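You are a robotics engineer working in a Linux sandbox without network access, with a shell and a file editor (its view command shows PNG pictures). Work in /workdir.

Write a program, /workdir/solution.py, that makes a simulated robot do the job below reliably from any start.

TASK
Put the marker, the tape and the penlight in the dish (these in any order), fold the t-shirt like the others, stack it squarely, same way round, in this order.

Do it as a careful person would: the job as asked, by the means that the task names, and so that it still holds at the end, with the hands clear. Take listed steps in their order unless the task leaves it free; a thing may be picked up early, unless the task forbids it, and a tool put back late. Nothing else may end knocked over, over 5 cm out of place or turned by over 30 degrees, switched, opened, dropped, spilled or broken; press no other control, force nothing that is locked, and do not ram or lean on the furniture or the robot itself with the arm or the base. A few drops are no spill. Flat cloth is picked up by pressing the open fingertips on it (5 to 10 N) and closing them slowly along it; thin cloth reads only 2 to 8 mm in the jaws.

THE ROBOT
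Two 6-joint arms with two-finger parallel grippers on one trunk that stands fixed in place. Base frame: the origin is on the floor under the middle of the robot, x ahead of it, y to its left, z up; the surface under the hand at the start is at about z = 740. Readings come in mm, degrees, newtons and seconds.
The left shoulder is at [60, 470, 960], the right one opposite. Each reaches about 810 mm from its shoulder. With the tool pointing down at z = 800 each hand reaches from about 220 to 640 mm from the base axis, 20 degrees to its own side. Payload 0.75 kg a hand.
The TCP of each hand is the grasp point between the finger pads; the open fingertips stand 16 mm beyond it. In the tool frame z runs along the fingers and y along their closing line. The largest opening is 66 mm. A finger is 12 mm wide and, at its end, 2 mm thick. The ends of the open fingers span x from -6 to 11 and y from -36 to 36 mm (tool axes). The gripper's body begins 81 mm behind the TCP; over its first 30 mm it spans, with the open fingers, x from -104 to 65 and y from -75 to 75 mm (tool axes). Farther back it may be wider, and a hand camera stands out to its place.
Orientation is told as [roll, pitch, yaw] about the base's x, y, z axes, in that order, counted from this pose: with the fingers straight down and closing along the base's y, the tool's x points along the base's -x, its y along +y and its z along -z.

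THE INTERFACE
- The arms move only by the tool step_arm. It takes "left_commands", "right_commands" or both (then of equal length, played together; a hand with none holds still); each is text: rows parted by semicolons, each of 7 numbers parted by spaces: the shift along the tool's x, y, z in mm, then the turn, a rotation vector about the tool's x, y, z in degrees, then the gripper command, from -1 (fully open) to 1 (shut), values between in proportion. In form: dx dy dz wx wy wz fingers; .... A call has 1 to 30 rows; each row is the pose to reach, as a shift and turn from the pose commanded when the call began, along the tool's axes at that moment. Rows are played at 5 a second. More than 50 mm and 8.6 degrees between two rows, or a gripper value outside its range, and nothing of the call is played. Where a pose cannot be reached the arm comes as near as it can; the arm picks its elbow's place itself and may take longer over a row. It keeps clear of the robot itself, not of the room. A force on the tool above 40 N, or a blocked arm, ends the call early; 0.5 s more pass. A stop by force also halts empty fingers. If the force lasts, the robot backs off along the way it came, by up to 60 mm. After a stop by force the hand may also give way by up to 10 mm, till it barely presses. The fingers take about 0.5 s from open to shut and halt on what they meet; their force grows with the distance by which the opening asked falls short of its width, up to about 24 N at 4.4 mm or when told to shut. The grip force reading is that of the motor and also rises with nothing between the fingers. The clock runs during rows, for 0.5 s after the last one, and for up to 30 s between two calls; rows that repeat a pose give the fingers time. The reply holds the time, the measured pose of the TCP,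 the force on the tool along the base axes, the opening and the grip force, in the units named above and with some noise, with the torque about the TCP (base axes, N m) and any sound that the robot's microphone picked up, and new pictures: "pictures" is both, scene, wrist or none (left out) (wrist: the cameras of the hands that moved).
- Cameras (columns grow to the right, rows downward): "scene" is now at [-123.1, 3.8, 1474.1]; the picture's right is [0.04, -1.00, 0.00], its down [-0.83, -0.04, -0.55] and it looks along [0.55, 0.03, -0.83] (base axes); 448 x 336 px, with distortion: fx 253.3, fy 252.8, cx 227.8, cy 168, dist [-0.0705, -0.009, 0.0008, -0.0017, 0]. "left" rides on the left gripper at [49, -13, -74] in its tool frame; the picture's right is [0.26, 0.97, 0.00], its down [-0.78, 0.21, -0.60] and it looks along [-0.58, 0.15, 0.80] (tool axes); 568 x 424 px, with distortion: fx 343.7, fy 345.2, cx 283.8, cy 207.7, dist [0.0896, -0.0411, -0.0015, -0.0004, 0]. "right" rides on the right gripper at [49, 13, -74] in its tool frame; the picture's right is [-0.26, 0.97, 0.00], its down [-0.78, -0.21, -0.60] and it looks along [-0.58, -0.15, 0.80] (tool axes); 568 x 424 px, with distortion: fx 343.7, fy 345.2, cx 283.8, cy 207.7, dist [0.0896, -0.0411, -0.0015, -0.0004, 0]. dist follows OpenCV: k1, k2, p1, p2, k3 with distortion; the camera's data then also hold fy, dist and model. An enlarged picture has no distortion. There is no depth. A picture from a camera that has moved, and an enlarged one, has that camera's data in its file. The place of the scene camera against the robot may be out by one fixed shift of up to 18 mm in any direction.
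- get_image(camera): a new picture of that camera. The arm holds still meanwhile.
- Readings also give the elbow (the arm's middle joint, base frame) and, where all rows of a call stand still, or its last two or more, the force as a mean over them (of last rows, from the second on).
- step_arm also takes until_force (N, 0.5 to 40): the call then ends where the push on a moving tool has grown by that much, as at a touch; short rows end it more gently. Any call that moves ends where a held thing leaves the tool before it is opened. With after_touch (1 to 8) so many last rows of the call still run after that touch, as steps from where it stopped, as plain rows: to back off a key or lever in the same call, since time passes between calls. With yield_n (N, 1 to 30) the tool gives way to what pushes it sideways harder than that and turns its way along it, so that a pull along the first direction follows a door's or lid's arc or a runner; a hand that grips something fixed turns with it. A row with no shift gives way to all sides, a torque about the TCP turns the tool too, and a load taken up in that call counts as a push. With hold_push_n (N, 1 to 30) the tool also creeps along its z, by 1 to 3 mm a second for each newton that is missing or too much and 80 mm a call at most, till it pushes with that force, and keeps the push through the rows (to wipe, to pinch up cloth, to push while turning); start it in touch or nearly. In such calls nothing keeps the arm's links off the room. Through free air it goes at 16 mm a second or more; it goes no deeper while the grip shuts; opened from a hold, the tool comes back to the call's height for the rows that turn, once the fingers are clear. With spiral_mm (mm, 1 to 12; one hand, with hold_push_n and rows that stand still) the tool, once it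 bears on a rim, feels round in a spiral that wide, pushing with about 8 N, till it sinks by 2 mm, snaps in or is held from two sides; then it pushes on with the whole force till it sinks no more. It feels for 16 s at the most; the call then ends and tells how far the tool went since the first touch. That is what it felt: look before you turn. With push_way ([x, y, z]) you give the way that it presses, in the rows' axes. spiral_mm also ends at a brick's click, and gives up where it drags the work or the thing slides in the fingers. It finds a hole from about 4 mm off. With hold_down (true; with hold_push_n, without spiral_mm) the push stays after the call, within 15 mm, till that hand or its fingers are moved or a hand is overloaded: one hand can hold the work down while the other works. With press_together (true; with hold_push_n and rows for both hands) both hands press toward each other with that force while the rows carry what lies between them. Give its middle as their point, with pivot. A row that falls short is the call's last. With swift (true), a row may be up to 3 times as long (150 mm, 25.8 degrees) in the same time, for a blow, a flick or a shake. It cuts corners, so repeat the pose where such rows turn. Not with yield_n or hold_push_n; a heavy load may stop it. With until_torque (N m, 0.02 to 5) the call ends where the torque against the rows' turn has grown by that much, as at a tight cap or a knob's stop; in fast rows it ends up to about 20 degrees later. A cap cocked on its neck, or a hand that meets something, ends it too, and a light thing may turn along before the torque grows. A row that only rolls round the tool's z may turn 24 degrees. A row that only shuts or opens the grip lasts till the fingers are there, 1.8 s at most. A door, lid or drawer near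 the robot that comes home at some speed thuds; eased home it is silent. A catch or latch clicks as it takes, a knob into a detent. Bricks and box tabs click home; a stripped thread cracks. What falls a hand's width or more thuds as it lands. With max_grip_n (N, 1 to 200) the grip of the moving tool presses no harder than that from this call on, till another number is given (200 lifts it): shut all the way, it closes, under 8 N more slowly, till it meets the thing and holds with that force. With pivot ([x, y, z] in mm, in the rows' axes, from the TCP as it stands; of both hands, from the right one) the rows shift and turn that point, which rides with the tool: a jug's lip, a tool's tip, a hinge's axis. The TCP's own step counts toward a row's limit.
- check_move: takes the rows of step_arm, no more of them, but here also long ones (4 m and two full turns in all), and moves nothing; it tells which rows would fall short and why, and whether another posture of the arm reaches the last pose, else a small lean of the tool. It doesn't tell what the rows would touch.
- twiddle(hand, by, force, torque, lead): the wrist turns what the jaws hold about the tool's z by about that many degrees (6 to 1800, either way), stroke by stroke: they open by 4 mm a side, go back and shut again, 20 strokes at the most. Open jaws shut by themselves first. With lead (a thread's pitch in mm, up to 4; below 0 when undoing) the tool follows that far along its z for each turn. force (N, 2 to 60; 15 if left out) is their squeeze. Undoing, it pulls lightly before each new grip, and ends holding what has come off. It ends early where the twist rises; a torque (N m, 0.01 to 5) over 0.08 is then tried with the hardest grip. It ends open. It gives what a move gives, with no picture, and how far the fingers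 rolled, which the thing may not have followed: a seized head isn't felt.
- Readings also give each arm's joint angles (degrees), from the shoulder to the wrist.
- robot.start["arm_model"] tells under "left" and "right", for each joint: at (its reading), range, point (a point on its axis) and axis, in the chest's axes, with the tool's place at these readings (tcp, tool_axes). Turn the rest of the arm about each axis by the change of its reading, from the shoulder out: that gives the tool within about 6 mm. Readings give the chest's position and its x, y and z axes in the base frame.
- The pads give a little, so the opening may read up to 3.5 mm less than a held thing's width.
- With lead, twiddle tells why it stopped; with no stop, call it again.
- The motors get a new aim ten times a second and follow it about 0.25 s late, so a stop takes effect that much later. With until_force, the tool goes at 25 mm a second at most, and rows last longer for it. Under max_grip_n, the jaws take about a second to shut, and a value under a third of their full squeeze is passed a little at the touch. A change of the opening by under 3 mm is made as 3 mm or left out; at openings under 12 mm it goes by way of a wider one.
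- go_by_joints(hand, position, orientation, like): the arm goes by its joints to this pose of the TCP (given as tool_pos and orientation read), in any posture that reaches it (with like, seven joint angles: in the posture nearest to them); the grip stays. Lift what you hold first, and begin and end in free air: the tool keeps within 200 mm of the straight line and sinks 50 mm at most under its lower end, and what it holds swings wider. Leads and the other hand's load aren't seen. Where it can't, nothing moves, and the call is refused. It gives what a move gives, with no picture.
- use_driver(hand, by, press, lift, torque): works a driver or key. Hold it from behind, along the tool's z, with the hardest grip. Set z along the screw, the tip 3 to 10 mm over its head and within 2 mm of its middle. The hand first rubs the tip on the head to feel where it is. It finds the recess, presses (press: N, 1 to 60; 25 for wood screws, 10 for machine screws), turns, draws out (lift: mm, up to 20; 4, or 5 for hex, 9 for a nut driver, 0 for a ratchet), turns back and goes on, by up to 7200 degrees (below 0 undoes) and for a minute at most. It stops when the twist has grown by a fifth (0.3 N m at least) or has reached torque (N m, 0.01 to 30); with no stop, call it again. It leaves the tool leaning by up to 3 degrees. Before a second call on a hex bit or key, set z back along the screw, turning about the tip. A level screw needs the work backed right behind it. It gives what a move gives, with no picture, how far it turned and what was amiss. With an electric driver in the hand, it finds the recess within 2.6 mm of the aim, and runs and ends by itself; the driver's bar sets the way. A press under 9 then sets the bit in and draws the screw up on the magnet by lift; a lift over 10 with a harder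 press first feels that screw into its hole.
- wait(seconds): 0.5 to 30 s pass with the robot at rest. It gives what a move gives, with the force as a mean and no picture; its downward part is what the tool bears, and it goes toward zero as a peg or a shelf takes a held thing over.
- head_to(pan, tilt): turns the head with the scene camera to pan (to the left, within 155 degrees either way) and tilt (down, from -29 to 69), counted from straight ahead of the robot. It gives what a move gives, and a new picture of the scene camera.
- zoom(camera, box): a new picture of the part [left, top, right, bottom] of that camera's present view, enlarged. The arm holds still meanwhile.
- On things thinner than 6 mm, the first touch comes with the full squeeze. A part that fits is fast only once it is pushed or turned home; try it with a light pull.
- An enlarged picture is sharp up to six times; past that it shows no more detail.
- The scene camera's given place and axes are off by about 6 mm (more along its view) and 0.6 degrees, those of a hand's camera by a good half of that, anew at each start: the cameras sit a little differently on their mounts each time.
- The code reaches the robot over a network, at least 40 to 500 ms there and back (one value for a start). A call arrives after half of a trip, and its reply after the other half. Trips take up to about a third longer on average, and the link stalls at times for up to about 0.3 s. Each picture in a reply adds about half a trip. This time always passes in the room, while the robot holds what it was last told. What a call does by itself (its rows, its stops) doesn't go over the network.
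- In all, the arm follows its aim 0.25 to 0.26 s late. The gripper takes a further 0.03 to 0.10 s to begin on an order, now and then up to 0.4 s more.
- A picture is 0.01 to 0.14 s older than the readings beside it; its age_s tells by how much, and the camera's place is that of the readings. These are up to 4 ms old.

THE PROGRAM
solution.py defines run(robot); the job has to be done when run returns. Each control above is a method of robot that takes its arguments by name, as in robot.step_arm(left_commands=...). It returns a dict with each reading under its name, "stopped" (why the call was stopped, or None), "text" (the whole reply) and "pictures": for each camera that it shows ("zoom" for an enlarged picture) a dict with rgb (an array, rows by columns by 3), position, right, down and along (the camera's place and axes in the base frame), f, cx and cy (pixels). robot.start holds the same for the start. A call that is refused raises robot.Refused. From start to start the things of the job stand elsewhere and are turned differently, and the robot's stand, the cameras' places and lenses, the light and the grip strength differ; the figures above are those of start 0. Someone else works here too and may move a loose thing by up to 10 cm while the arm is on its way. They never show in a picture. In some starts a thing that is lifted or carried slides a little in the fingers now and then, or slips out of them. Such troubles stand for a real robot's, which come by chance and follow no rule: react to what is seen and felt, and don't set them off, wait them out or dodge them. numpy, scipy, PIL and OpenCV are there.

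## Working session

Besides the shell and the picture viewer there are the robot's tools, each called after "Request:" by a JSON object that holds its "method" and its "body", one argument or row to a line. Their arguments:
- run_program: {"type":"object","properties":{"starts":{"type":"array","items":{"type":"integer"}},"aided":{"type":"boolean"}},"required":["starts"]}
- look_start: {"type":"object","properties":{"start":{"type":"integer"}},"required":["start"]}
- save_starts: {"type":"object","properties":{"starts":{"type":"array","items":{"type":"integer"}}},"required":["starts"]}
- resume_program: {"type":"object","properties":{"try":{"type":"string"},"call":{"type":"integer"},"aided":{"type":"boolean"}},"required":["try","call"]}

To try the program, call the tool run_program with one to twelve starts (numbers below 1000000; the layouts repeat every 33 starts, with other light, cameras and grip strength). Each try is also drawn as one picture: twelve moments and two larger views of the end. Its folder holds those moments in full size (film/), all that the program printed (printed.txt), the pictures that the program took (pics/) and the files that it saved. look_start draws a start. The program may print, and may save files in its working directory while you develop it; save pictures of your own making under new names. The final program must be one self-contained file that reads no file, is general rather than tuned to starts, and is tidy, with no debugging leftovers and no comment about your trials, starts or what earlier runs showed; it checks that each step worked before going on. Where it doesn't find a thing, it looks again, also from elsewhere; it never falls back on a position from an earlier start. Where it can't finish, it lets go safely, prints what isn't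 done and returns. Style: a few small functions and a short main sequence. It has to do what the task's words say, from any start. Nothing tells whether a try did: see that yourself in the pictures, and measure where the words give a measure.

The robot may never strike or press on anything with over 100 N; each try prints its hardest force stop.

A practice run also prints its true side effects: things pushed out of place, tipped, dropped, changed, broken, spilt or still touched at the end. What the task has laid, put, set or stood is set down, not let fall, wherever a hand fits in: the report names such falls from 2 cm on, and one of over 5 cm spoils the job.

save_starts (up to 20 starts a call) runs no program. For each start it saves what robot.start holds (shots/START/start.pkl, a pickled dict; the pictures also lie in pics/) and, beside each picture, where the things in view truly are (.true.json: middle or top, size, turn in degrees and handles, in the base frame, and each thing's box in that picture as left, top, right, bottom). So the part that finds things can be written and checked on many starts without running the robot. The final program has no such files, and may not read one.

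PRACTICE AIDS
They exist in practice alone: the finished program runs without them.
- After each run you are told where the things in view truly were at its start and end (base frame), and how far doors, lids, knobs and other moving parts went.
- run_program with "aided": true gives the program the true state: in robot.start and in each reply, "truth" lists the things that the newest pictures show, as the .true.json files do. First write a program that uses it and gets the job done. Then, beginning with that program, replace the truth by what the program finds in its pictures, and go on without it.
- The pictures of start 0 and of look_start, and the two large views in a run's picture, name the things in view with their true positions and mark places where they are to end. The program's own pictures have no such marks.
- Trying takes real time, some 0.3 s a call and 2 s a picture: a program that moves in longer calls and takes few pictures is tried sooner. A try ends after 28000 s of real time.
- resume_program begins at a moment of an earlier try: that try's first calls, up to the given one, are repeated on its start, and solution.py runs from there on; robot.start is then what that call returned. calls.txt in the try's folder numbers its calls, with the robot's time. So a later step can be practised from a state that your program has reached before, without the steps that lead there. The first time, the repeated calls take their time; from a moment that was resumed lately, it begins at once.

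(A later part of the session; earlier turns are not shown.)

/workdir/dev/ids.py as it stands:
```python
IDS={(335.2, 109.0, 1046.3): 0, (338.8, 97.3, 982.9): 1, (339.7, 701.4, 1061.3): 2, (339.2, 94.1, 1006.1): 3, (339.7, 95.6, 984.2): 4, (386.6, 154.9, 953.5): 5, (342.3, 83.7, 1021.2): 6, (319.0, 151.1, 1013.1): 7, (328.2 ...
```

Request:
{"method": "run_program", "body": {
  "starts": [0,1,2,3,5,7,8,9,10,11,12,20],
  "aided": true
}}

```text
start 0: the program ran to its end; ended at 282 s after 214 calls; force stops 0; side effects: none; picture: runs/014_start0/film.png
truly, at the start (base frame, mm): marker middle [273.0, -326.0, 751.0], turned -13.0 degrees; dish top [314.0, 303.0, 744.0], turned -106.0 degrees; tape middle [431.0, -345.0, 753.0], turned -73.0 degrees; penlight middle [623.0, 333.0, 749.0], turned 114.0 degrees; work t-shirt middle [490.0, -58.0, 750.0], its own corners (two of the hem, then the upper outer ends) [[252.0, -292.0, 742.0], [181.0, 175.0, 750.0], [569.0, 280.0, 747.0], [679.0, -398.0, 744.0]], the middle of its top edge [723.0, -59.0, 742.0], 73% lying open; dish middle [314.0, 303.0, 755.0], turned -106.0 degrees
truly, at the end (base frame, mm): marker middle [305.0, 271.0, 755.0], turned 166.0 degrees; dish top [312.0, 311.0, 744.0], turned -104.0 degrees; tape middle [359.0, 300.0, 757.0], turned -105.0 degrees; penlight middle [300.0, 356.0, 753.0], turned 170.0 degrees; work t-shirt middle [355.0, -595.0, 787.0], its own corners (two of the hem, then the upper outer ends) [[517.0, -549.0, 781.0], [469.0, -665.0, 789.0], [352.0, -578.0, 798.0], [409.0, -586.0, 780.0]], the middle of its top edge [519.0, -588.0, 781.0], 25% lying open; folded t-shirt middle [393.0, -651.0, 769.0], turned -82.0 degrees

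start 1: the program ran to its end; ended at 341 s after 246 calls; force stops 5, the hardest at 51 N; side effects: crew pile was pushed out of place; picture: runs/014_start1/film.png
truly, at the start (base frame, mm): marker middle [333.0, -344.0, 751.0], turned 27.0 degrees; dish top [308.0, 309.0, 744.0], turned -91.0 degrees; tape middle [462.0, -349.0, 753.0], turned -96.0 degrees; penlight middle [543.0, 386.0, 749.0], turned -2.0 degrees; work t-shirt middle [490.0, -58.0, 750.0], its own corners (two of the hem, then the upper outer ends) [[252.0, -292.0, 742.0], [181.0, 175.0, 750.0], [569.0, 280.0, 747.0], [679.0, -398.0, 744.0]], the middle of its top edge [723.0, -59.0, 742.0], 73% lying open; dish middle [308.0, 309.0, 755.0], turned -91.0 degrees
truly, at the end (base frame, mm): marker middle [617.0, -630.0, 749.0], turned 65.0 degrees; dish top [272.0, 319.0, 744.0], turned -87.0 degrees; tape middle [646.0, -528.0, 753.0], turned -89.0 degrees; penlight middle [259.0, 357.0, 753.0], turned 5.0 degrees; work t-shirt middle [336.0, -637.0, 793.0], its own corners (two of the hem, then the upper outer ends) [[444.0, -584.0, 781.0], [443.0, -676.0, 805.0], [351.0, -577.0, 780.0], [378.0, -706.0, 780.0]], the middle of its top edge [493.0, -541.0, 777.0], 19% lying open; folded t-shirt middle [397.0, -724.0, 769.0], turned -72.0 degrees; folded t-shirt middle [402.0, -698.0, 749.0], turned -76.0 degrees

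start 2: the program ran to its end; ended at 311 s after 219 calls; force stops 1, the hardest at 43 N; side effects: none; picture: runs/014_start2/film.png
truly, at the start (base frame, mm): marker middle [390.0, -339.0, 751.0], turned 3.0 degrees; dish top [413.0, 285.0, 744.0], turned -76.0 degrees; tape middle [511.0, -370.0, 753.0], turned -51.0 degrees; penlight middle [606.0, 350.0, 749.0], turned 158.0 degrees; work t-shirt middle [590.0, -58.0, 750.0], its own corners (two of the hem, then the upper outer ends) [[352.0, -292.0, 742.0], [281.0, 175.0, 750.0], [669.0, 280.0, 747.0], [779.0, -398.0, 744.0]], the middle of its top edge [823.0, -59.0, 742.0], 73% lying open
truly, at the end (base frame, mm): marker middle [422.0, 269.0, 775.0], turned -177.0 degrees; tape middle [381.0, 266.0, 757.0], turned -179.0 degrees; penlight middle [376.0, 330.0, 753.0], turned -173.0 degrees; work t-shirt middle [455.0, -667.0, 777.0], its own corners (two of the hem, then the upper outer ends) [[631.0, -720.0, 799.0], [538.0, -632.0, 789.0], [435.0, -668.0, 774.0], [550.0, -753.0, 782.0]], the middle of its top edge [591.0, -533.0, 754.0], 25% lying open; folded t-shirt middle [534.0, -803.0, 769.0], turned -64.0 degrees; folded t-shirt middle [529.0, -770.0, 701.0], turned -69.0 degrees

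start 3: the program crashed; ended at 912 s after 1058 calls; force stops 0; side effects: finds marker is still touched; picture: runs/014_start3/film.png
truly, at the start (base frame, mm): marker middle [372.0, -355.0, 751.0], turned -23.0 degrees; dish top [417.0, 321.0, 744.0], turned -78.0 degrees; tape middle [497.0, -373.0, 753.0], turned -81.0 degrees; penlight middle [583.0, 362.0, 749.0], turned -50.0 degrees; work t-shirt middle [590.0, -58.0, 750.0], its own corners (two of the hem, then the upper outer ends) [[352.0, -292.0, 742.0], [281.0, 175.0, 750.0], [669.0, 280.0, 747.0], [779.0, -398.0, 744.0]], the middle of its top edge [823.0, -59.0, 742.0], 73% lying open; dish middle [417.0, 321.0, 755.0], turned -78.0 degrees
truly, at the end (base frame, mm): marker middle [673.0, -590.0, 800.0], turned 63.0 degrees; dish top [414.0, 394.0, 744.0], turned -76.0 degrees; tape middle [739.0, -512.0, 753.0], turned -87.0 degrees; penlight middle [381.0, 419.0, 753.0], turned 16.0 degrees; work t-shirt middle [590.0, -58.0, 750.0], its own corners (two of the hem, then the upper outer ends) [[352.0, -292.0, 742.0], [281.0, 175.0, 750.0], [669.0, 280.0, 747.0], [779.0, -398.0, 744.0]], the middle of its top edge [823.0, -59.0, 742.0], 73% lying open; dish middle [414.0, 394.0, 755.0], turned -76.0 degrees; folded t-shirt middle [500.0, -593.0, 749.0], turned -91.0 degrees; folded t-shirt middle [482.0, -586.0, 769.0], turned -89.0 degrees
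^^^^^^^^^^^^^^^^^^^^^^^^^^^^^^^^^^^^^^^^^^^^
  File "solution.py", line 3, in note
    def note(*a): builtins.print('[%4d]' % (time.time() - T0), *a, file=LOG, flush=True)
                  ~~~~~~~~~~~~~~^^^^^^^^^^^^^^^^^^^^^^^^^^^^^^^^^^^^^^^^^^^^^^^^^^^^^^^^
    lst = array2string(arr, max_line_width, precision, suppress_small,
                       ', ', prefix, suffix=")")
    return _array2string(a, options, separator, prefix)
    return f(self, *args, **kwargs)
    format_function = _get_format_function(data, **options)
    return formatdict['float']()
           ~~~~~~~~~~~~~~~~~~~^^
    'float': lambda: FloatingFormat(
                     ~~~~~~~~~~~~~~^
        data, precision, floatmode, suppress, sign, legacy=legacy),
        ^^^^^^^^^^^^^^^^^^^^^^^^^^^^^^^^^^^^^^^^^^^^^^^^^^^^^^^^^^
    self.fillFormat(data)
    ~~~~~~~~~~~~~~~^^^^^^
    max_val = np.max(abs_non_zero)
    return _wrapreduction(a, np.maximum, 'max', axis, None, out,
                          keepdims=keepdims, initial=initial, where=where)
RecursionError: maximum recursion depth exceeded

start 5: the program ran to its end; ended at 231 s after 191 calls; force stops 1, the hardest at 40 N; side effects: none; picture: runs/014_start5/film.png
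truly, at the start (base frame, mm): marker middle [279.0, -356.0, 751.0], turned 4.0 degrees; dish top [315.0, 272.0, 744.0], turned -83.0 degrees; tape middle [470.0, -362.0, 753.0], turned -109.0 degrees; penlight middle [568.0, 382.0, 749.0], turned -2.0 degrees; work t-shirt middle [490.0, -58.0, 750.0], its own corners (two of the hem, then the upper outer ends) [[252.0, -292.0, 742.0], [181.0, 175.0, 750.0], [569.0, 280.0, 747.0], [679.0, -398.0, 744.0]], the middle of its top edge [723.0, -59.0, 742.0], 73% lying open; dish middle [315.0, 272.0, 755.0], turned -83.0 degrees
truly, at the end (base frame, mm): marker middle [626.0, -628.0, 749.0], turned 68.0 degrees; dish top [320.0, 280.0, 744.0], turned -78.0 degrees; tape middle [656.0, -528.0, 753.0], turned -90.0 degrees; penlight middle [290.0, 310.0, 753.0], turned 13.0 degrees; work t-shirt middle [362.0, -672.0, 778.0], its own corners (two of the hem, then the upper outer ends) [[540.0, -750.0, 786.0], [465.0, -626.0, 782.0], [350.0, -688.0, 789.0], [416.0, -798.0, 780.0]], the middle of its top edge [516.0, -542.0, 758.0], 25% lying open; folded t-shirt middle [403.0, -811.0, 769.0], turned -76.0 degrees

start 7: the program ran to its end; ended at 283 s after 173 calls; force stops 2, the hardest at 47 N; side effects: none; picture: runs/014_start7/film.png
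truly, at the start (base frame, mm): marker middle [269.0, -334.0, 751.0], turned -2.0 degrees; dish top [297.0, 370.0, 744.0], turned -84.0 degrees; tape middle [453.0, -322.0, 753.0], turned -82.0 degrees; penlight middle [487.0, 429.0, 749.0], turned 98.0 degrees; work t-shirt middle [490.0, -8.0, 750.0], its own corners (two of the hem, then the upper outer ends) [[252.0, -242.0, 742.0], [181.0, 225.0, 750.0], [569.0, 330.0, 747.0], [679.0, -348.0, 744.0]], the middle of its top edge [723.0, -9.0, 742.0], 73% lying open; dish middle [297.0, 370.0, 755.0], turned -84.0 degrees
truly, at the end (base frame, mm): marker middle [638.0, -585.0, 749.0], turned 71.0 degrees; dish top [290.0, 381.0, 744.0], turned -86.0 degrees; tape middle [646.0, -477.0, 753.0], turned -92.0 degrees; penlight middle [274.0, 418.0, 753.0], turned -174.0 degrees; work t-shirt middle [358.0, -529.0, 796.0], its own corners (two of the hem, then the upper outer ends) [[508.0, -487.0, 784.0], [462.0, -613.0, 793.0], [350.0, -522.0, 798.0], [387.0, -526.0, 780.0]], the middle of its top edge [517.0, -534.0, 786.0], 23% lying open; folded t-shirt middle [382.0, -536.0, 769.0], turned -89.0 degrees; folded t-shirt middle [400.0, -543.0, 749.0], turned -91.0 degrees; dish middle [290.0, 381.0, 755.0], turned -86.0 degrees

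start 8: the program ran to its end; ended at 265 s after 197 calls; force stops 1, the hardest at 40 N; side effects: crew pile tipped; crew pile tipped; crew pile on the floor; crew pile was pushed out of place; picture: runs/014_start8/film.png
truly, at the start (base frame, mm): marker middle [296.0, -342.0, 751.0], turned -32.0 degrees; dish top [356.0, 277.0, 744.0], turned -100.0 degrees; tape middle [476.0, -343.0, 753.0], turned -84.0 degrees; penlight middle [559.0, 372.0, 749.0], turned -119.0 degrees; work t-shirt middle [490.0, -58.0, 750.0], its own corners (two of the hem, then the upper outer ends) [[252.0, -292.0, 742.0], [181.0, 175.0, 750.0], [569.0, 280.0, 747.0], [679.0, -398.0, 744.0]], the middle of its top edge [723.0, -59.0, 742.0], 73% lying open; dish middle [356.0, 277.0, 755.0], turned -100.0 degrees
truly, at the end (base frame, mm): marker middle [627.0, -631.0, 751.0], turned 68.0 degrees; dish top [365.0, 284.0, 744.0], turned -95.0 degrees; tape middle [644.0, -532.0, 753.0], turned -91.0 degrees; penlight middle [347.0, 322.0, 753.0], turned 175.0 degrees; work t-shirt middle [382.0, -660.0, 764.0], its own corners (two of the hem, then the upper outer ends) [[554.0, -720.0, 771.0], [464.0, -704.0, 792.0], [386.0, -643.0, 749.0], [464.0, -810.0, 727.0]], the middle of its top edge [551.0, -621.0, 746.0], 23% lying open; folded t-shirt middle [404.0, -763.0, 651.0], turned -91.0 degrees

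start 9: the program ran to its end; ended at 314 s after 191 calls; force stops 1, the hardest at 43 N; side effects: none; picture: runs/014_start9/film.png
truly, at the start (base frame, mm): marker middle [306.0, -332.0, 751.0], turned -23.0 degrees; dish top [313.0, 294.0, 744.0], turned -98.0 degrees; tape middle [469.0, -342.0, 753.0], turned -92.0 degrees; penlight middle [603.0, 339.0, 749.0], turned 177.0 degrees; work t-shirt middle [490.0, -58.0, 750.0], its own corners (two of the hem, then the upper outer ends) [[252.0, -292.0, 742.0], [181.0, 175.0, 750.0], [569.0, 280.0, 747.0], [679.0, -398.0, 744.0]], the middle of its top edge [723.0, -59.0, 742.0], 73% lying open; dish middle [313.0, 294.0, 755.0], turned -98.0 degrees
truly, at the end (base frame, mm): marker middle [633.0, -633.0, 751.0], turned 69.0 degrees; dish top [321.0, 302.0, 744.0], turned -91.0 degrees; tape middle [651.0, -531.0, 753.0], turned -88.0 degrees; penlight middle [301.0, 340.0, 753.0], turned -178.0 degrees; work t-shirt middle [370.0, -585.0, 794.0], its own corners (two of the hem, then the upper outer ends) [[514.0, -547.0, 781.0], [507.0, -677.0, 797.0], [376.0, -565.0, 792.0], [379.0, -591.0, 780.0]], the middle of its top edge [543.0, -575.0, 781.0], 25% lying open; folded t-shirt middle [382.0, -587.0, 769.0], turned -89.0 degrees; folded t-shirt middle [400.0, -593.0, 749.0], turned -91.0 degrees

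start 10: the program ran to its end; ended at 274 s after 214 calls; force stops 1, the hardest at 40 N; side effects: none; picture: runs/014_start10/film.png
truly, at the start (base frame, mm): marker middle [321.0, -360.0, 751.0], turned -7.0 degrees; dish top [308.0, 309.0, 744.0], turned -90.0 degrees; tape middle [455.0, -359.0, 753.0], turned -78.0 degrees; penlight middle [507.0, 360.0, 749.0], turned 9.0 degrees; work t-shirt middle [490.0, -58.0, 750.0], its own corners (two of the hem, then the upper outer ends) [[252.0, -292.0, 742.0], [181.0, 175.0, 750.0], [569.0, 280.0, 747.0], [679.0, -398.0, 744.0]], the middle of its top edge [723.0, -59.0, 742.0], 73% lying open; dish middle [308.0, 309.0, 755.0], turned -90.0 degrees; folded t-shirt middle [382.0, -586.0, 769.0], turned -89.0 degrees; folded t-shirt middle [400.0, -593.0, 749.0], turned -91.0 degrees
truly, at the end (base frame, mm): marker middle [298.0, 274.0, 755.0], turned 178.0 degrees; dish top [303.0, 313.0, 744.0], turned -92.0 degrees; tape middle [347.0, 313.0, 757.0], turned -92.0 degrees; penlight middle [285.0, 361.0, 753.0], turned -5.0 degrees; work t-shirt middle [356.0, -615.0, 791.0], its own corners (two of the hem, then the upper outer ends) [[497.0, -546.0, 781.0], [480.0, -720.0, 792.0], [404.0, -588.0, 792.0], [357.0, -621.0, 780.0]], the middle of its top edge [540.0, -600.0, 781.0], 29% lying open; folded t-shirt middle [369.0, -600.0, 769.0], turned -85.0 degrees; folded t-shirt middle [386.0, -601.0, 749.0], turned -87.0 degrees

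start 11: the program ran to its end; ended at 280 s after 192 calls; force stops 0; side effects: none; picture: runs/014_start11/film.png
truly, at the start (base frame, mm): marker middle [270.0, -320.0, 751.0], turned 10.0 degrees; dish top [323.0, 278.0, 744.0], turned -99.0 degrees; tape middle [450.0, -333.0, 753.0], turned -97.0 degrees; penlight middle [519.0, 427.0, 749.0], turned 70.0 degrees; work t-shirt middle [490.0, -58.0, 750.0], its own corners (two of the hem, then the upper outer ends) [[252.0, -292.0, 742.0], [181.0, 175.0, 750.0], [569.0, 280.0, 747.0], [679.0, -398.0, 744.0]], the middle of its top edge [723.0, -59.0, 742.0], 73% lying open; dish middle [323.0, 278.0, 755.0], turned -99.0 degrees
truly, at the end (base frame, mm): marker middle [642.0, -644.0, 749.0], turned 66.0 degrees; dish top [311.0, 287.0, 744.0], turned -107.0 degrees; tape middle [646.0, -531.0, 753.0], turned -90.0 degrees; penlight middle [299.0, 331.0, 753.0], turned -19.0 degrees; work t-shirt middle [396.0, -618.0, 801.0], its own corners (two of the hem, then the upper outer ends) [[488.0, -608.0, 781.0], [484.0, -715.0, 800.0], [404.0, -613.0, 813.0], [377.0, -655.0, 785.0]], the middle of its top edge [579.0, -603.0, 770.0], 20% lying open; folded t-shirt middle [386.0, -631.0, 769.0], turned -95.0 degrees; folded t-shirt middle [406.0, -616.0, 749.0], turned -95.0 degrees

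start 12: the program ran to its end; ended at 305 s after 224 calls; force stops 0; side effects: crew pile tipped; crew pile tipped; crew pile on the floor; crew pile on the floor; crew tee on the floor; picture: runs/014_start12/film.png
truly, at the start (base frame, mm): marker middle [317.0, -276.0, 751.0], turned 7.0 degrees; dish top [337.0, 365.0, 744.0], turned -93.0 degrees; tape middle [498.0, -295.0, 753.0], turned -96.0 degrees; penlight middle [568.0, 401.0, 749.0], turned -8.0 degrees; work t-shirt middle [540.0, -8.0, 750.0], its own corners (two of the hem, then the upper outer ends) [[302.0, -242.0, 742.0], [231.0, 225.0, 750.0], [619.0, 330.0, 747.0], [729.0, -348.0, 744.0]], the middle of its top edge [773.0, -9.0, 742.0], 73% lying open; dish middle [337.0, 365.0, 755.0], turned -93.0 degrees
truly, at the end (base frame, mm): marker middle [323.0, 337.0, 755.0], turned 164.0 degrees; dish top [329.0, 374.0, 744.0], turned -103.0 degrees; tape middle [384.0, 367.0, 757.0], turned -105.0 degrees; penlight middle [318.0, 414.0, 753.0], turned -14.0 degrees; work t-shirt middle [384.0, -871.0, 38.0], its own corners (two of the hem, then the upper outer ends) [[361.0, -685.0, 11.0], [534.0, -918.0, 41.0], [396.0, -945.0, 40.0], [321.0, -754.0, 63.0]], the middle of its top edge [552.0, -785.0, 42.0], 33% lying open; dish middle [329.0, 374.0, 755.0], turned -103.0 degrees

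start 20: the program ran to its end; ended at 306 s after 259 calls; force stops 1, the hardest at 65 N; side effects: none; picture: runs/014_start20/film.png
truly, at the start (base frame, mm): marker middle [279.0, -379.0, 751.0], turned -5.0 degrees; dish top [302.0, 288.0, 744.0], turned -109.0 degrees; tape middle [401.0, -389.0, 753.0], turned -107.0 degrees; penlight middle [442.0, 269.0, 749.0], turned -94.0 degrees; work t-shirt middle [490.0, -108.0, 750.0], its own corners (two of the hem, then the upper outer ends) [[252.0, -342.0, 742.0], [181.0, 125.0, 750.0], [569.0, 230.0, 747.0], [679.0, -448.0, 744.0]], the middle of its top edge [723.0, -109.0, 742.0], 73% lying open; dish middle [302.0, 288.0, 755.0], turned -109.0 degrees; folded t-shirt middle [382.0, -636.0, 769.0], turned -89.0 degrees
truly, at the end (base frame, mm): marker middle [615.0, -674.0, 749.0], turned -102.0 degrees; dish top [299.0, 296.0, 744.0], turned -110.0 degrees; tape middle [651.0, -580.0, 753.0], turned -96.0 degrees; penlight middle [291.0, 337.0, 753.0], turned -21.0 degrees; work t-shirt middle [343.0, -654.0, 793.0], its own corners (two of the hem, then the upper outer ends) [[494.0, -632.0, 781.0], [434.0, -702.0, 785.0], [370.0, -630.0, 790.0], [381.0, -641.0, 780.0]], the middle of its top edge [506.0, -639.0, 787.0], 25% lying open; folded t-shirt middle [369.0, -653.0, 769.0], turned -85.0 degrees; folded t-shirt middle [386.0, -654.0, 749.0], turned -87.0 degrees
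```

```bash
cd /workdir; ls; ls dev dev/src; wc -l dev/src/*; cat dev/src/dev_head.py; cat dev/var.py; cat build.sh dev/build.sh 2>/dev/null
```

```text
__pycache__
dev
pics
runs
shots
solution.py
start0
dev:
a1.py
a2.py
a3.py
a4.py
a5.py
a6.py
a7.py
a8.py
build.sh
d1.py
e1.py
e2.py
e3.py
e4.py
e5.py
e6.py
ids.py
lib0.py
mock.py
mont.py
out
p1.py
seq.py
src
t1.py
var.py
viz.py

dev/src:
a_base.py
b_items.py
c_cloth.py
d_main.py
dev_head.py
  321 dev/src/a_base.py
  156 dev/src/b_items.py
  284 dev/src/c_cloth.py
   35 dev/src/d_main.py
   12 dev/src/dev_head.py
  808 total
import pickle, time, builtins
LOG = open('log.txt', 'w'); TRUTH = {}; COUNT = [0]; T0 = time.time(); K = {}
def note(*a): builtins.print('[%4d]' % (time.time() - T0), *a, file=LOG, flush=True)
def keep(name, pic):
    pickle.dump(pic, open('%02d_%s.pkl' % (COUNT[0], name), 'wb')); COUNT[0] += 1
def state(name, eyes, wide=False):
    if wide: eyes.look((400, -30, 800), (300, 400))
    keep(name, eyes.last); t = TRUTH.get('work t-shirt', {})
    note(name, {k: [[int(c) for c in p] for p in t[k]] if k in ('own_corners', 'corners') else t[k] for k in ('own_corners', 'neck', 'top_z', 'corners') if k in t})
BASE = dict(hw=185, shift='press', W=44, out=8, land=78, apex=-25, run=40, lean=-35, endz=22, slack=30, ahead=8, gap=-5, turn_d=185, arc=45, fix='edge')
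def variant(robot):
    return {**BASE, **VAR.get('all', {}), **VAR.get(IDS.get(tuple(robot.start['left_tool_pos'])), {})}
VAR={'all':dict(quick=1),
 0:dict(quick=0), 1:dict(shift='pinch',hw=175,arc=25,fix='pinch'), 5:dict(hw=200,arc=25,fix='wipe'), 8:dict(shift='pinch',hw=175,W=36,out=6,arc=10,fix='edge'),
 9:dict(hw=205,land=66,arc=45,turn_d=160,fix='pinch'), 10:dict(W=52,land=84,arc=65,fix='wipe',quick=0), 11:dict(shift='pinch',hw=165,dw=45,arc=25,turn_d=160,skew=15,fix='edge'),
 2:dict(arc=25,fix='edge',quick=0), 3:dict(hw=205,W=36,out=6,land=66,arc=45,fix='wipe'), 12:dict(apex=0,run=20,arc=10,fix='pinch',quick=0), 7:dict(hw=212,endz=30,arc=35,turn_d=170,fix='edge'), 20:dict(hw=205,shift='pinch',dw=-40,lean=-15,arc=35,skew=15,fix='wipe')}
#!/bin/bash
cd /workdir/dev
cat src/dev_head.py ids.py var.py src/a_base.py src/b_items.py src/c_cloth.py src/d_main.py > ../solution.py
python3 -c "import ast;ast.parse(open('../solution.py').read())" && (python3 -m pyflakes ../solution.py 2>/dev/null; echo built)
```

```bash
cd /workdir; cat dev/src/a_base.py
```

```text
"""Puts the marker, the tape and the penlight in the dish, folds the t-shirt and stacks it.

The t-shirt lies face down. Its hem is folded up to the shoulders and its left side is folded in;
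it is then drawn up to the pile and its right side is folded by turning it over onto the pile,
which leaves it face up with the collar on the far side. Lengths are in mm, angles in degrees.
"""
import math
import re
from collections import namedtuple

import cv2
import numpy as np
from scipy.optimize import least_squares
from scipy.spatial.transform import Rotation

TABLE = 740.0
SIDE = {'left': 1, 'right': -1}
DOWN = np.diag([-1.0, 1.0, -1.0])      # tool axes with the fingers straight down
TIP = np.array([2.5, 0.0, 16.0])       # middle of the fingertips in the tool frame
TIP_EDGE = np.array([6.0, 0.0, 0.0])   # from there to the corner that the head sees
OPEN, SHUT = 66.0, 0.0
ARM_LENGTH = 585.0                     # from the shoulder to the wrist, nearly stretched
TRUNK_CLEARANCE = 262.0                # nearer than this x the hand has to lean back

# Hue range (OpenCV) and least saturation; length, width and height.
COLOURS = {'dish': (-8, 5, 120), 'penlight': (7, 15, 120), 'marker': (18, 32, 125),
           'tape': (45, 85, 60), 'cloth': (98, 125, 48)}
SIZES = {'dish': (170, 140, 30), 'penlight': (96, 30, 19), 'marker': (127, 19, 20), 'tape': (55, 52, 26)}
# Places in the dish: along it, across it, and the turn against it.
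SLOTS = {'tape': (45, 3, 0), 'penlight': (-24, 39, 0), 'marker': (0, -41, 0)}

Thing = namedtuple('Thing', 'centre yaw')


class Failed(Exception):
    """A step could not be done."""


# ---------------------------------------------------------------- geometry

def heading(angle):
    return np.array([math.cos(math.radians(angle)), math.sin(math.radians(angle))])


def bearing(vector):
    return math.degrees(math.atan2(vector[1], vector[0]))


def nearest_turn(angle, wanted, period=180):
    return (angle - wanted + period / 2) % period - period / 2 + wanted


def at(xy, z):
    return np.array([xy[0], xy[1], z], float)


def leaned(axes, lean, toward):
    """The tool tilted so that its fingers point by `lean` toward the bearing `toward`."""
    return Rotation.from_rotvec(lean * at(heading(toward - 90), 0), degrees=True).as_matrix() @ axes


def tool(yaw, lean=0, toward=0):
    """Tool axes with the fingers closing across the bearing `yaw`."""
    return leaned(Rotation.from_euler('z', yaw, degrees=True).as_matrix() @ DOWN, lean, toward)


def shoulder(hand):
    return np.array([60.0, 470.0 * SIDE[hand], 960.0])


def outward(hand, point):
    return bearing(point[:2] - shoulder(hand)[:2])


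def stretch(hand, tip, axes):
    return np.linalg.norm(tip - 200 * axes[:, 2] - shoulder(hand))


def reaching(hand, tip, axes, toward=None):
    """The axes, tilted outward no more than it takes to reach the point."""
    toward = outward(hand, tip) if toward is None else toward
    for lean in range(80):
        if stretch(hand, tip, leaned(axes, lean, toward)) <= ARM_LENGTH:
            return leaned(axes, lean, toward)
    return leaned(axes, 45, toward)


def level(hand, tip, yaw):
    """Axes that close across `yaw` with both fingertips at one height, wherever that can be."""
    yaw = nearest_turn(yaw, outward(hand, tip))
    back = np.clip((TRUNK_CLEARANCE + 20 - tip[0]) * 0.3, 0, 18)
    return reaching(hand, tip, tool(yaw, back, 180), yaw)


def lowest(axes, opening):
    """How far the lowest corner of the fingertips stands under their middle."""
    return 8.5 * abs(axes[2, 0]) + (opening / 2 + 2) * abs(axes[2, 1])


class Frame:
    """A t-shirt's axes on the table: d runs from the neck to the hem, w to the left."""

    def __init__(self, neck, yaw):
        self.neck, self.yaw = np.array(neck, float), yaw
        self.up, self.left = heading(yaw), heading(yaw + 90)

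    def __call__(self, d, w, z=TABLE):
        return at(self.neck - d * self.up + w * self.left, z)

    def measure(self, points):
        offset = np.asarray(points)[..., :2] - self.neck
        return -offset @ self.up, offset @ self.left


# ---------------------------------------------------------------- arms

class Arms:
    """Moves the fingertips through way points (tip, axes, opening); None keeps a value."""

    def __init__(self, robot):
        self.robot, self.reply = robot, robot.start
        self.aim = {hand: (self.tip(hand), self.axes(hand), OPEN) for hand in SIDE}

    def axes(self, hand):
        return Rotation.from_euler('xyz', self.reply[hand + '_orientation'], degrees=True).as_matrix() @ DOWN

    def tip(self, hand):
        return np.array(self.reply[hand + '_tool_pos']) + self.axes(hand) @ TIP

    def width(self, hand):
        return self.reply[hand + '_width']

    def move(self, ways, step=47, hold=0):
        """Returns whether the way was played to its end."""
        poses = {hand: [self.aim[hand]] for hand in ways}
        for goals in zip(*ways.values()):
            legs = {}
            for hand, goal in zip(ways, goals):
                begin = poses[hand][-1]
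                end = [b if g is None else g for b, g in zip(begin, (*goal, None, None))]
                legs[hand] = begin, end, Rotation.from_matrix(begin[1].T @ end[1]).as_rotvec()
            count = math.ceil(max(max(np.linalg.norm(end[0] - begin[0]) / step, np.linalg.norm(turn) / 0.14, 1)
                                  for begin, end, turn in legs.values()))
            for hand, (begin, end, turn) in legs.items():
                poses[hand] += [(begin[0] + f * (end[0] - begin[0]),
                                 begin[1] @ Rotation.from_rotvec(f * turn).as_matrix(),
                                 begin[2] + f * (end[2] - begin[2])) for f in np.linspace(0, 1, count + 1)[1:]]
        poses = {hand: rows[1:] + rows[-1:] * hold for hand, rows in poses.items()}
        played = self.play({hand: rows[:30] for hand, rows in poses.items()})
        rest = {hand: rows[played:] for hand, rows in poses.items() if rows[played:]}
        return not self.reply['stopped'] and (not rest or self.move(rest, step + 1e-3))

    def play(self, poses, **options):
        """Sends one call and returns how many of its rows were played: it ends at a row that falls short."""
        commands = {}
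        for hand, rows in poses.items():
            tip0, axes0, _ = self.aim[hand]
            commands[hand + '_commands'] = '; '.join(' '.join('%.3f' % value for value in (
                *(axes0.T @ (tip - axes @ TIP - tip0) + TIP),
                *Rotation.from_matrix(axes0.T @ axes).as_rotvec(degrees=True),
                1 - 2 * opening / OPEN)) for tip, axes, opening in rows)
        self.reply = self.robot.step_arm(**commands, **options)
        short = re.search(r'out of reach\D*(\d+)', self.reply['text'])
        played = int(short[1]) if short else len(rows)
        if self.reply['stopped'] or short: note('STOP', self.reply['t'], self.reply['stopped'], len(rows), [l[:250] for l in self.reply['text'].split('\n') if 'out of reach' in l], {h: (np.round(poses[h][played - 1][0]), np.round(self.tip(h) - poses[h][played - 1][0])) for h in poses})  # dev
        for hand, rows in poses.items():
            tip, axes, opening = rows[played - 1]
            if self.reply['stopped'] or (short and np.linalg.norm(self.tip(hand) - tip) > 12):
                tip, axes = self.tip(hand), self.axes(hand)
            self.aim[hand] = tip, axes, opening
        return played

    def approach(self, tips, step=14):
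        """Goes the rest of the way from where the soft joints have really got to."""
        return self.move({hand: [(self.aim[hand][0] + tip - self.tip(hand),)] for hand, tip in tips.items()}, step, 1)

    def shift(self, hands, *offsets, step=47):
        return self.move({hand: [(self.aim[hand][0] + offset,) for offset in offsets] for hand in hands}, step)

    def feel(self, hand, depth):
        """Lowers the hand by at most `depth` until it touches, and returns the fingertips' height."""
        tip, axes, opening = self.aim[hand]
        self.play({hand: [(tip - (0, 0, down), axes, opening) for down in np.linspace(0, depth, 18)[1:]]}, until_force=9)
        return self.tip(hand)[2]

    def grip(self, hands, opening):
        return self.move({hand: [(None, None, opening)] for hand in hands}, hold=1)

    def park(self, hands=SIDE):
        """Raises the hands and takes them out of the head's view."""
        ways = {}
        for hand in hands:
            tip, axes, _ = self.aim[hand]
            above = at(tip, max(tip[2], 900))
            ways[hand] = [(above, reaching(hand, above, axes)), (at((330, 660 * SIDE[hand]), 1070), tool(0))]
        self.move(ways)


# ---------------------------------------------------------------- eyes

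def project(picture, points):
    offset = np.asarray(points, float) - picture['position']
    depth = offset @ picture['along']
    return np.stack([picture['cx'] + picture['f'] * (offset @ picture['right']) / depth,
                     picture['cy'] + picture['f'] * (offset @ picture['down']) / depth], -1)


def on_plane(picture, pixels, z):
    slopes = (np.reshape(pixels, (-1, 2)) - [picture['cx'], picture['cy']]) / picture['f']
    rays = slopes @ np.array([picture['right'], picture['down']]) + picture['along']
    return (picture['position'] + rays * (z - picture['position'][2]) / rays[:, 2:])[:, :2].astype(np.float32)


def corrected(picture, error):
    """The picture with its camera shifted by error[:3] and turned by error[3:]."""
    turn = Rotation.from_rotvec(error[3:], degrees=True)
    return {**picture, 'position': picture['position'] + error[:3],
            **{axis: turn.apply(picture[axis]) for axis in ('right', 'down', 'along')}}


def patches(mask):
    """Outlines of a mask's patches, the largest first."""
    mask = cv2.morphologyEx(mask.astype(np.uint8), cv2.MORPH_OPEN, np.ones((3, 3), np.uint8))
    outlines = cv2.findContours(mask, cv2.RETR_EXTERNAL, cv2.CHAIN_APPROX_NONE)[0]
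    return sorted((o for o in outlines if cv2.contourArea(o) > 30), key=cv2.contourArea, reverse=True)


def coloured(picture, name):
    hsv = cv2.cvtColor(cv2.GaussianBlur(picture['rgb'], (0, 0), 0.8), cv2.COLOR_RGB2HSV).astype(int)
    low, high, saturation = COLOURS[name]
    return patches(((hsv[..., 0] - low) % 180 <= high - low) & (hsv[..., 1] >= saturation) & (hsv[..., 2] > 40))


def footprint(picture, outline, base, height):
    """What a block stands on: the overlap of its outline as cast on its bottom and on its top."""
    area, overlap = cv2.intersectConvexConvex(*(
        cv2.convexHull(on_plane(picture, outline, base + part * height)) for part in (0.12, 0.88)))
    if area < 150:
        return None
    centre, sides, yaw = cv2.minAreaRect(overlap)
    return Thing(np.array(centre), yaw if sides[0] >= sides[1] else yaw + 90), np.array(sorted(sides)[::-1])


def spot_thing(picture, name, base=TABLE):
    """The patch of the thing's colour that has its size, if there is one."""
    *sides, height = SIZES[name]
    slack = 9 + 0.12 * np.array(sides)
    prints = filter(None, (footprint(picture, outline, base, height) for outline in coloured(picture, name)))
    misfit, thing = min(((max(abs(size - sides) / slack), thing) for thing, size in prints),
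                        key=lambda pair: pair[0], default=(2, None))
    return thing if misfit < 1 else None


def spot_fingertip(picture, tip, axes):
    """The pixel where the dark, shut fingers end."""
    rgb = cv2.GaussianBlur(picture['rgb'], (0, 0), 1).astype(int)
    expected = project(picture, tip)
    along = expected - project(picture, tip - 30 * axes[:, 2])
    along /= np.linalg.norm(along)
    scale = picture['f'] / np.linalg.norm(tip - picture['position'])
    offset = (np.dstack(np.indices(rgb.shape[:2])[::-1]) - expected) / scale
    window = np.linalg.norm(offset, axis=2) < 45
    dark = (rgb.max(2) < 0.55 * np.percentile(rgb.max(2), 60)) & (np.ptp(rgb, axis=2) < 18)
    outlines = patches(dark & window)
    if not outlines:
        return None
    pixels = outlines[0][:, 0]
    return pixels[pixels @ along > (pixels @ along).max() - 2].mean(0)


class Eyes:
    """Enlarged pictures of the head camera, with its place corrected against the fingertips."""

    def __init__(self, robot):
        self.robot, self.error = robot, np.zeros(6)
        self.view = robot.head_to(pan=-8, tilt=50)['pictures']['scene']

    def look(self, centre, radius):
        """A picture of what lies within `radius` (one number, or along x and y) of a point."""
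        corners = [np.array(centre) + at(np.array([a, b]) * radius, 0) for a in (-1, 1) for b in (-1, 1)]
        pixels = project(self.view, corners)
        size = self.view['rgb'].shape[1::-1]
        box = [*np.clip(pixels.min(0), 0, size), *np.clip(pixels.max(0), 0, size)]
        picture = self.robot.zoom(camera='scene', box=[int(edge) for edge in box])
        if 'truth' in picture: TRUTH.update({t['name']: t for t in picture['truth'] if 'centre' in t and t['name'] != 'folded t-shirt'})  # dev
        self.last = corrected(picture['pictures']['zoom'], self.error); return self.last  # dev
        return corrected(picture['pictures']['zoom'], self.error)

    def calibrate(self, arms):
        sightings = []

        def misses(error):
            return np.array([(project(corrected(picture, error), tip) - pixel) * 900 / picture['f']
                             for picture, tip, pixel in sightings])

        for places in (((520, 330, 805), (390, -580, 830)), ((510, 140, 815), (540, -290, 810)),
                       ((340, 80, 815), (330, -200, 815)), ((340, 300, 810), (440, -220, 815))):
            arms.move({hand: [(np.add(place, (0, 0, 40)), tool(0), SHUT), (np.array(place, float),)]
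                       for hand, place in zip(SIDE, places)}, hold=1)
            for hand in SIDE:
                tip = arms.tip(hand) + arms.axes(hand) @ TIP_EDGE
                picture = self.look(tip, 70)
                pixel = spot_fingertip(picture, tip, arms.axes(hand))
                if pixel is not None:
                    sightings.append((picture, tip, pixel))
        if len(sightings) < 4:
            raise Failed('the head camera does not see the fingertips')
        self.error = least_squares(lambda e: np.r_[misses(e).ravel() / 2, e[:3] / 12, e[3:] / 0.5],
                                   np.zeros(6), loss='soft_l1').x
        note('calib', np.round(self.error, 1), np.round(misses(self.error)).tolist())  # dev
        if np.median(np.linalg.norm(misses(self.error), axis=1)) > 8:
            raise Failed('the head camera and the arms disagree')

    def search(self, name, near=None):
        """Looks for a thing where it was last, then part by part over the table."""
        parts = [(x, y, TABLE) for y in (380, -330, 20, -620) for x in (370, 680)]
        for centre in ([at(near, TABLE)] if near is not None else []) + parts:
            thing = spot_thing(self.look(centre, (230, 260)), name)
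            if thing:
                return thing
        return None
```

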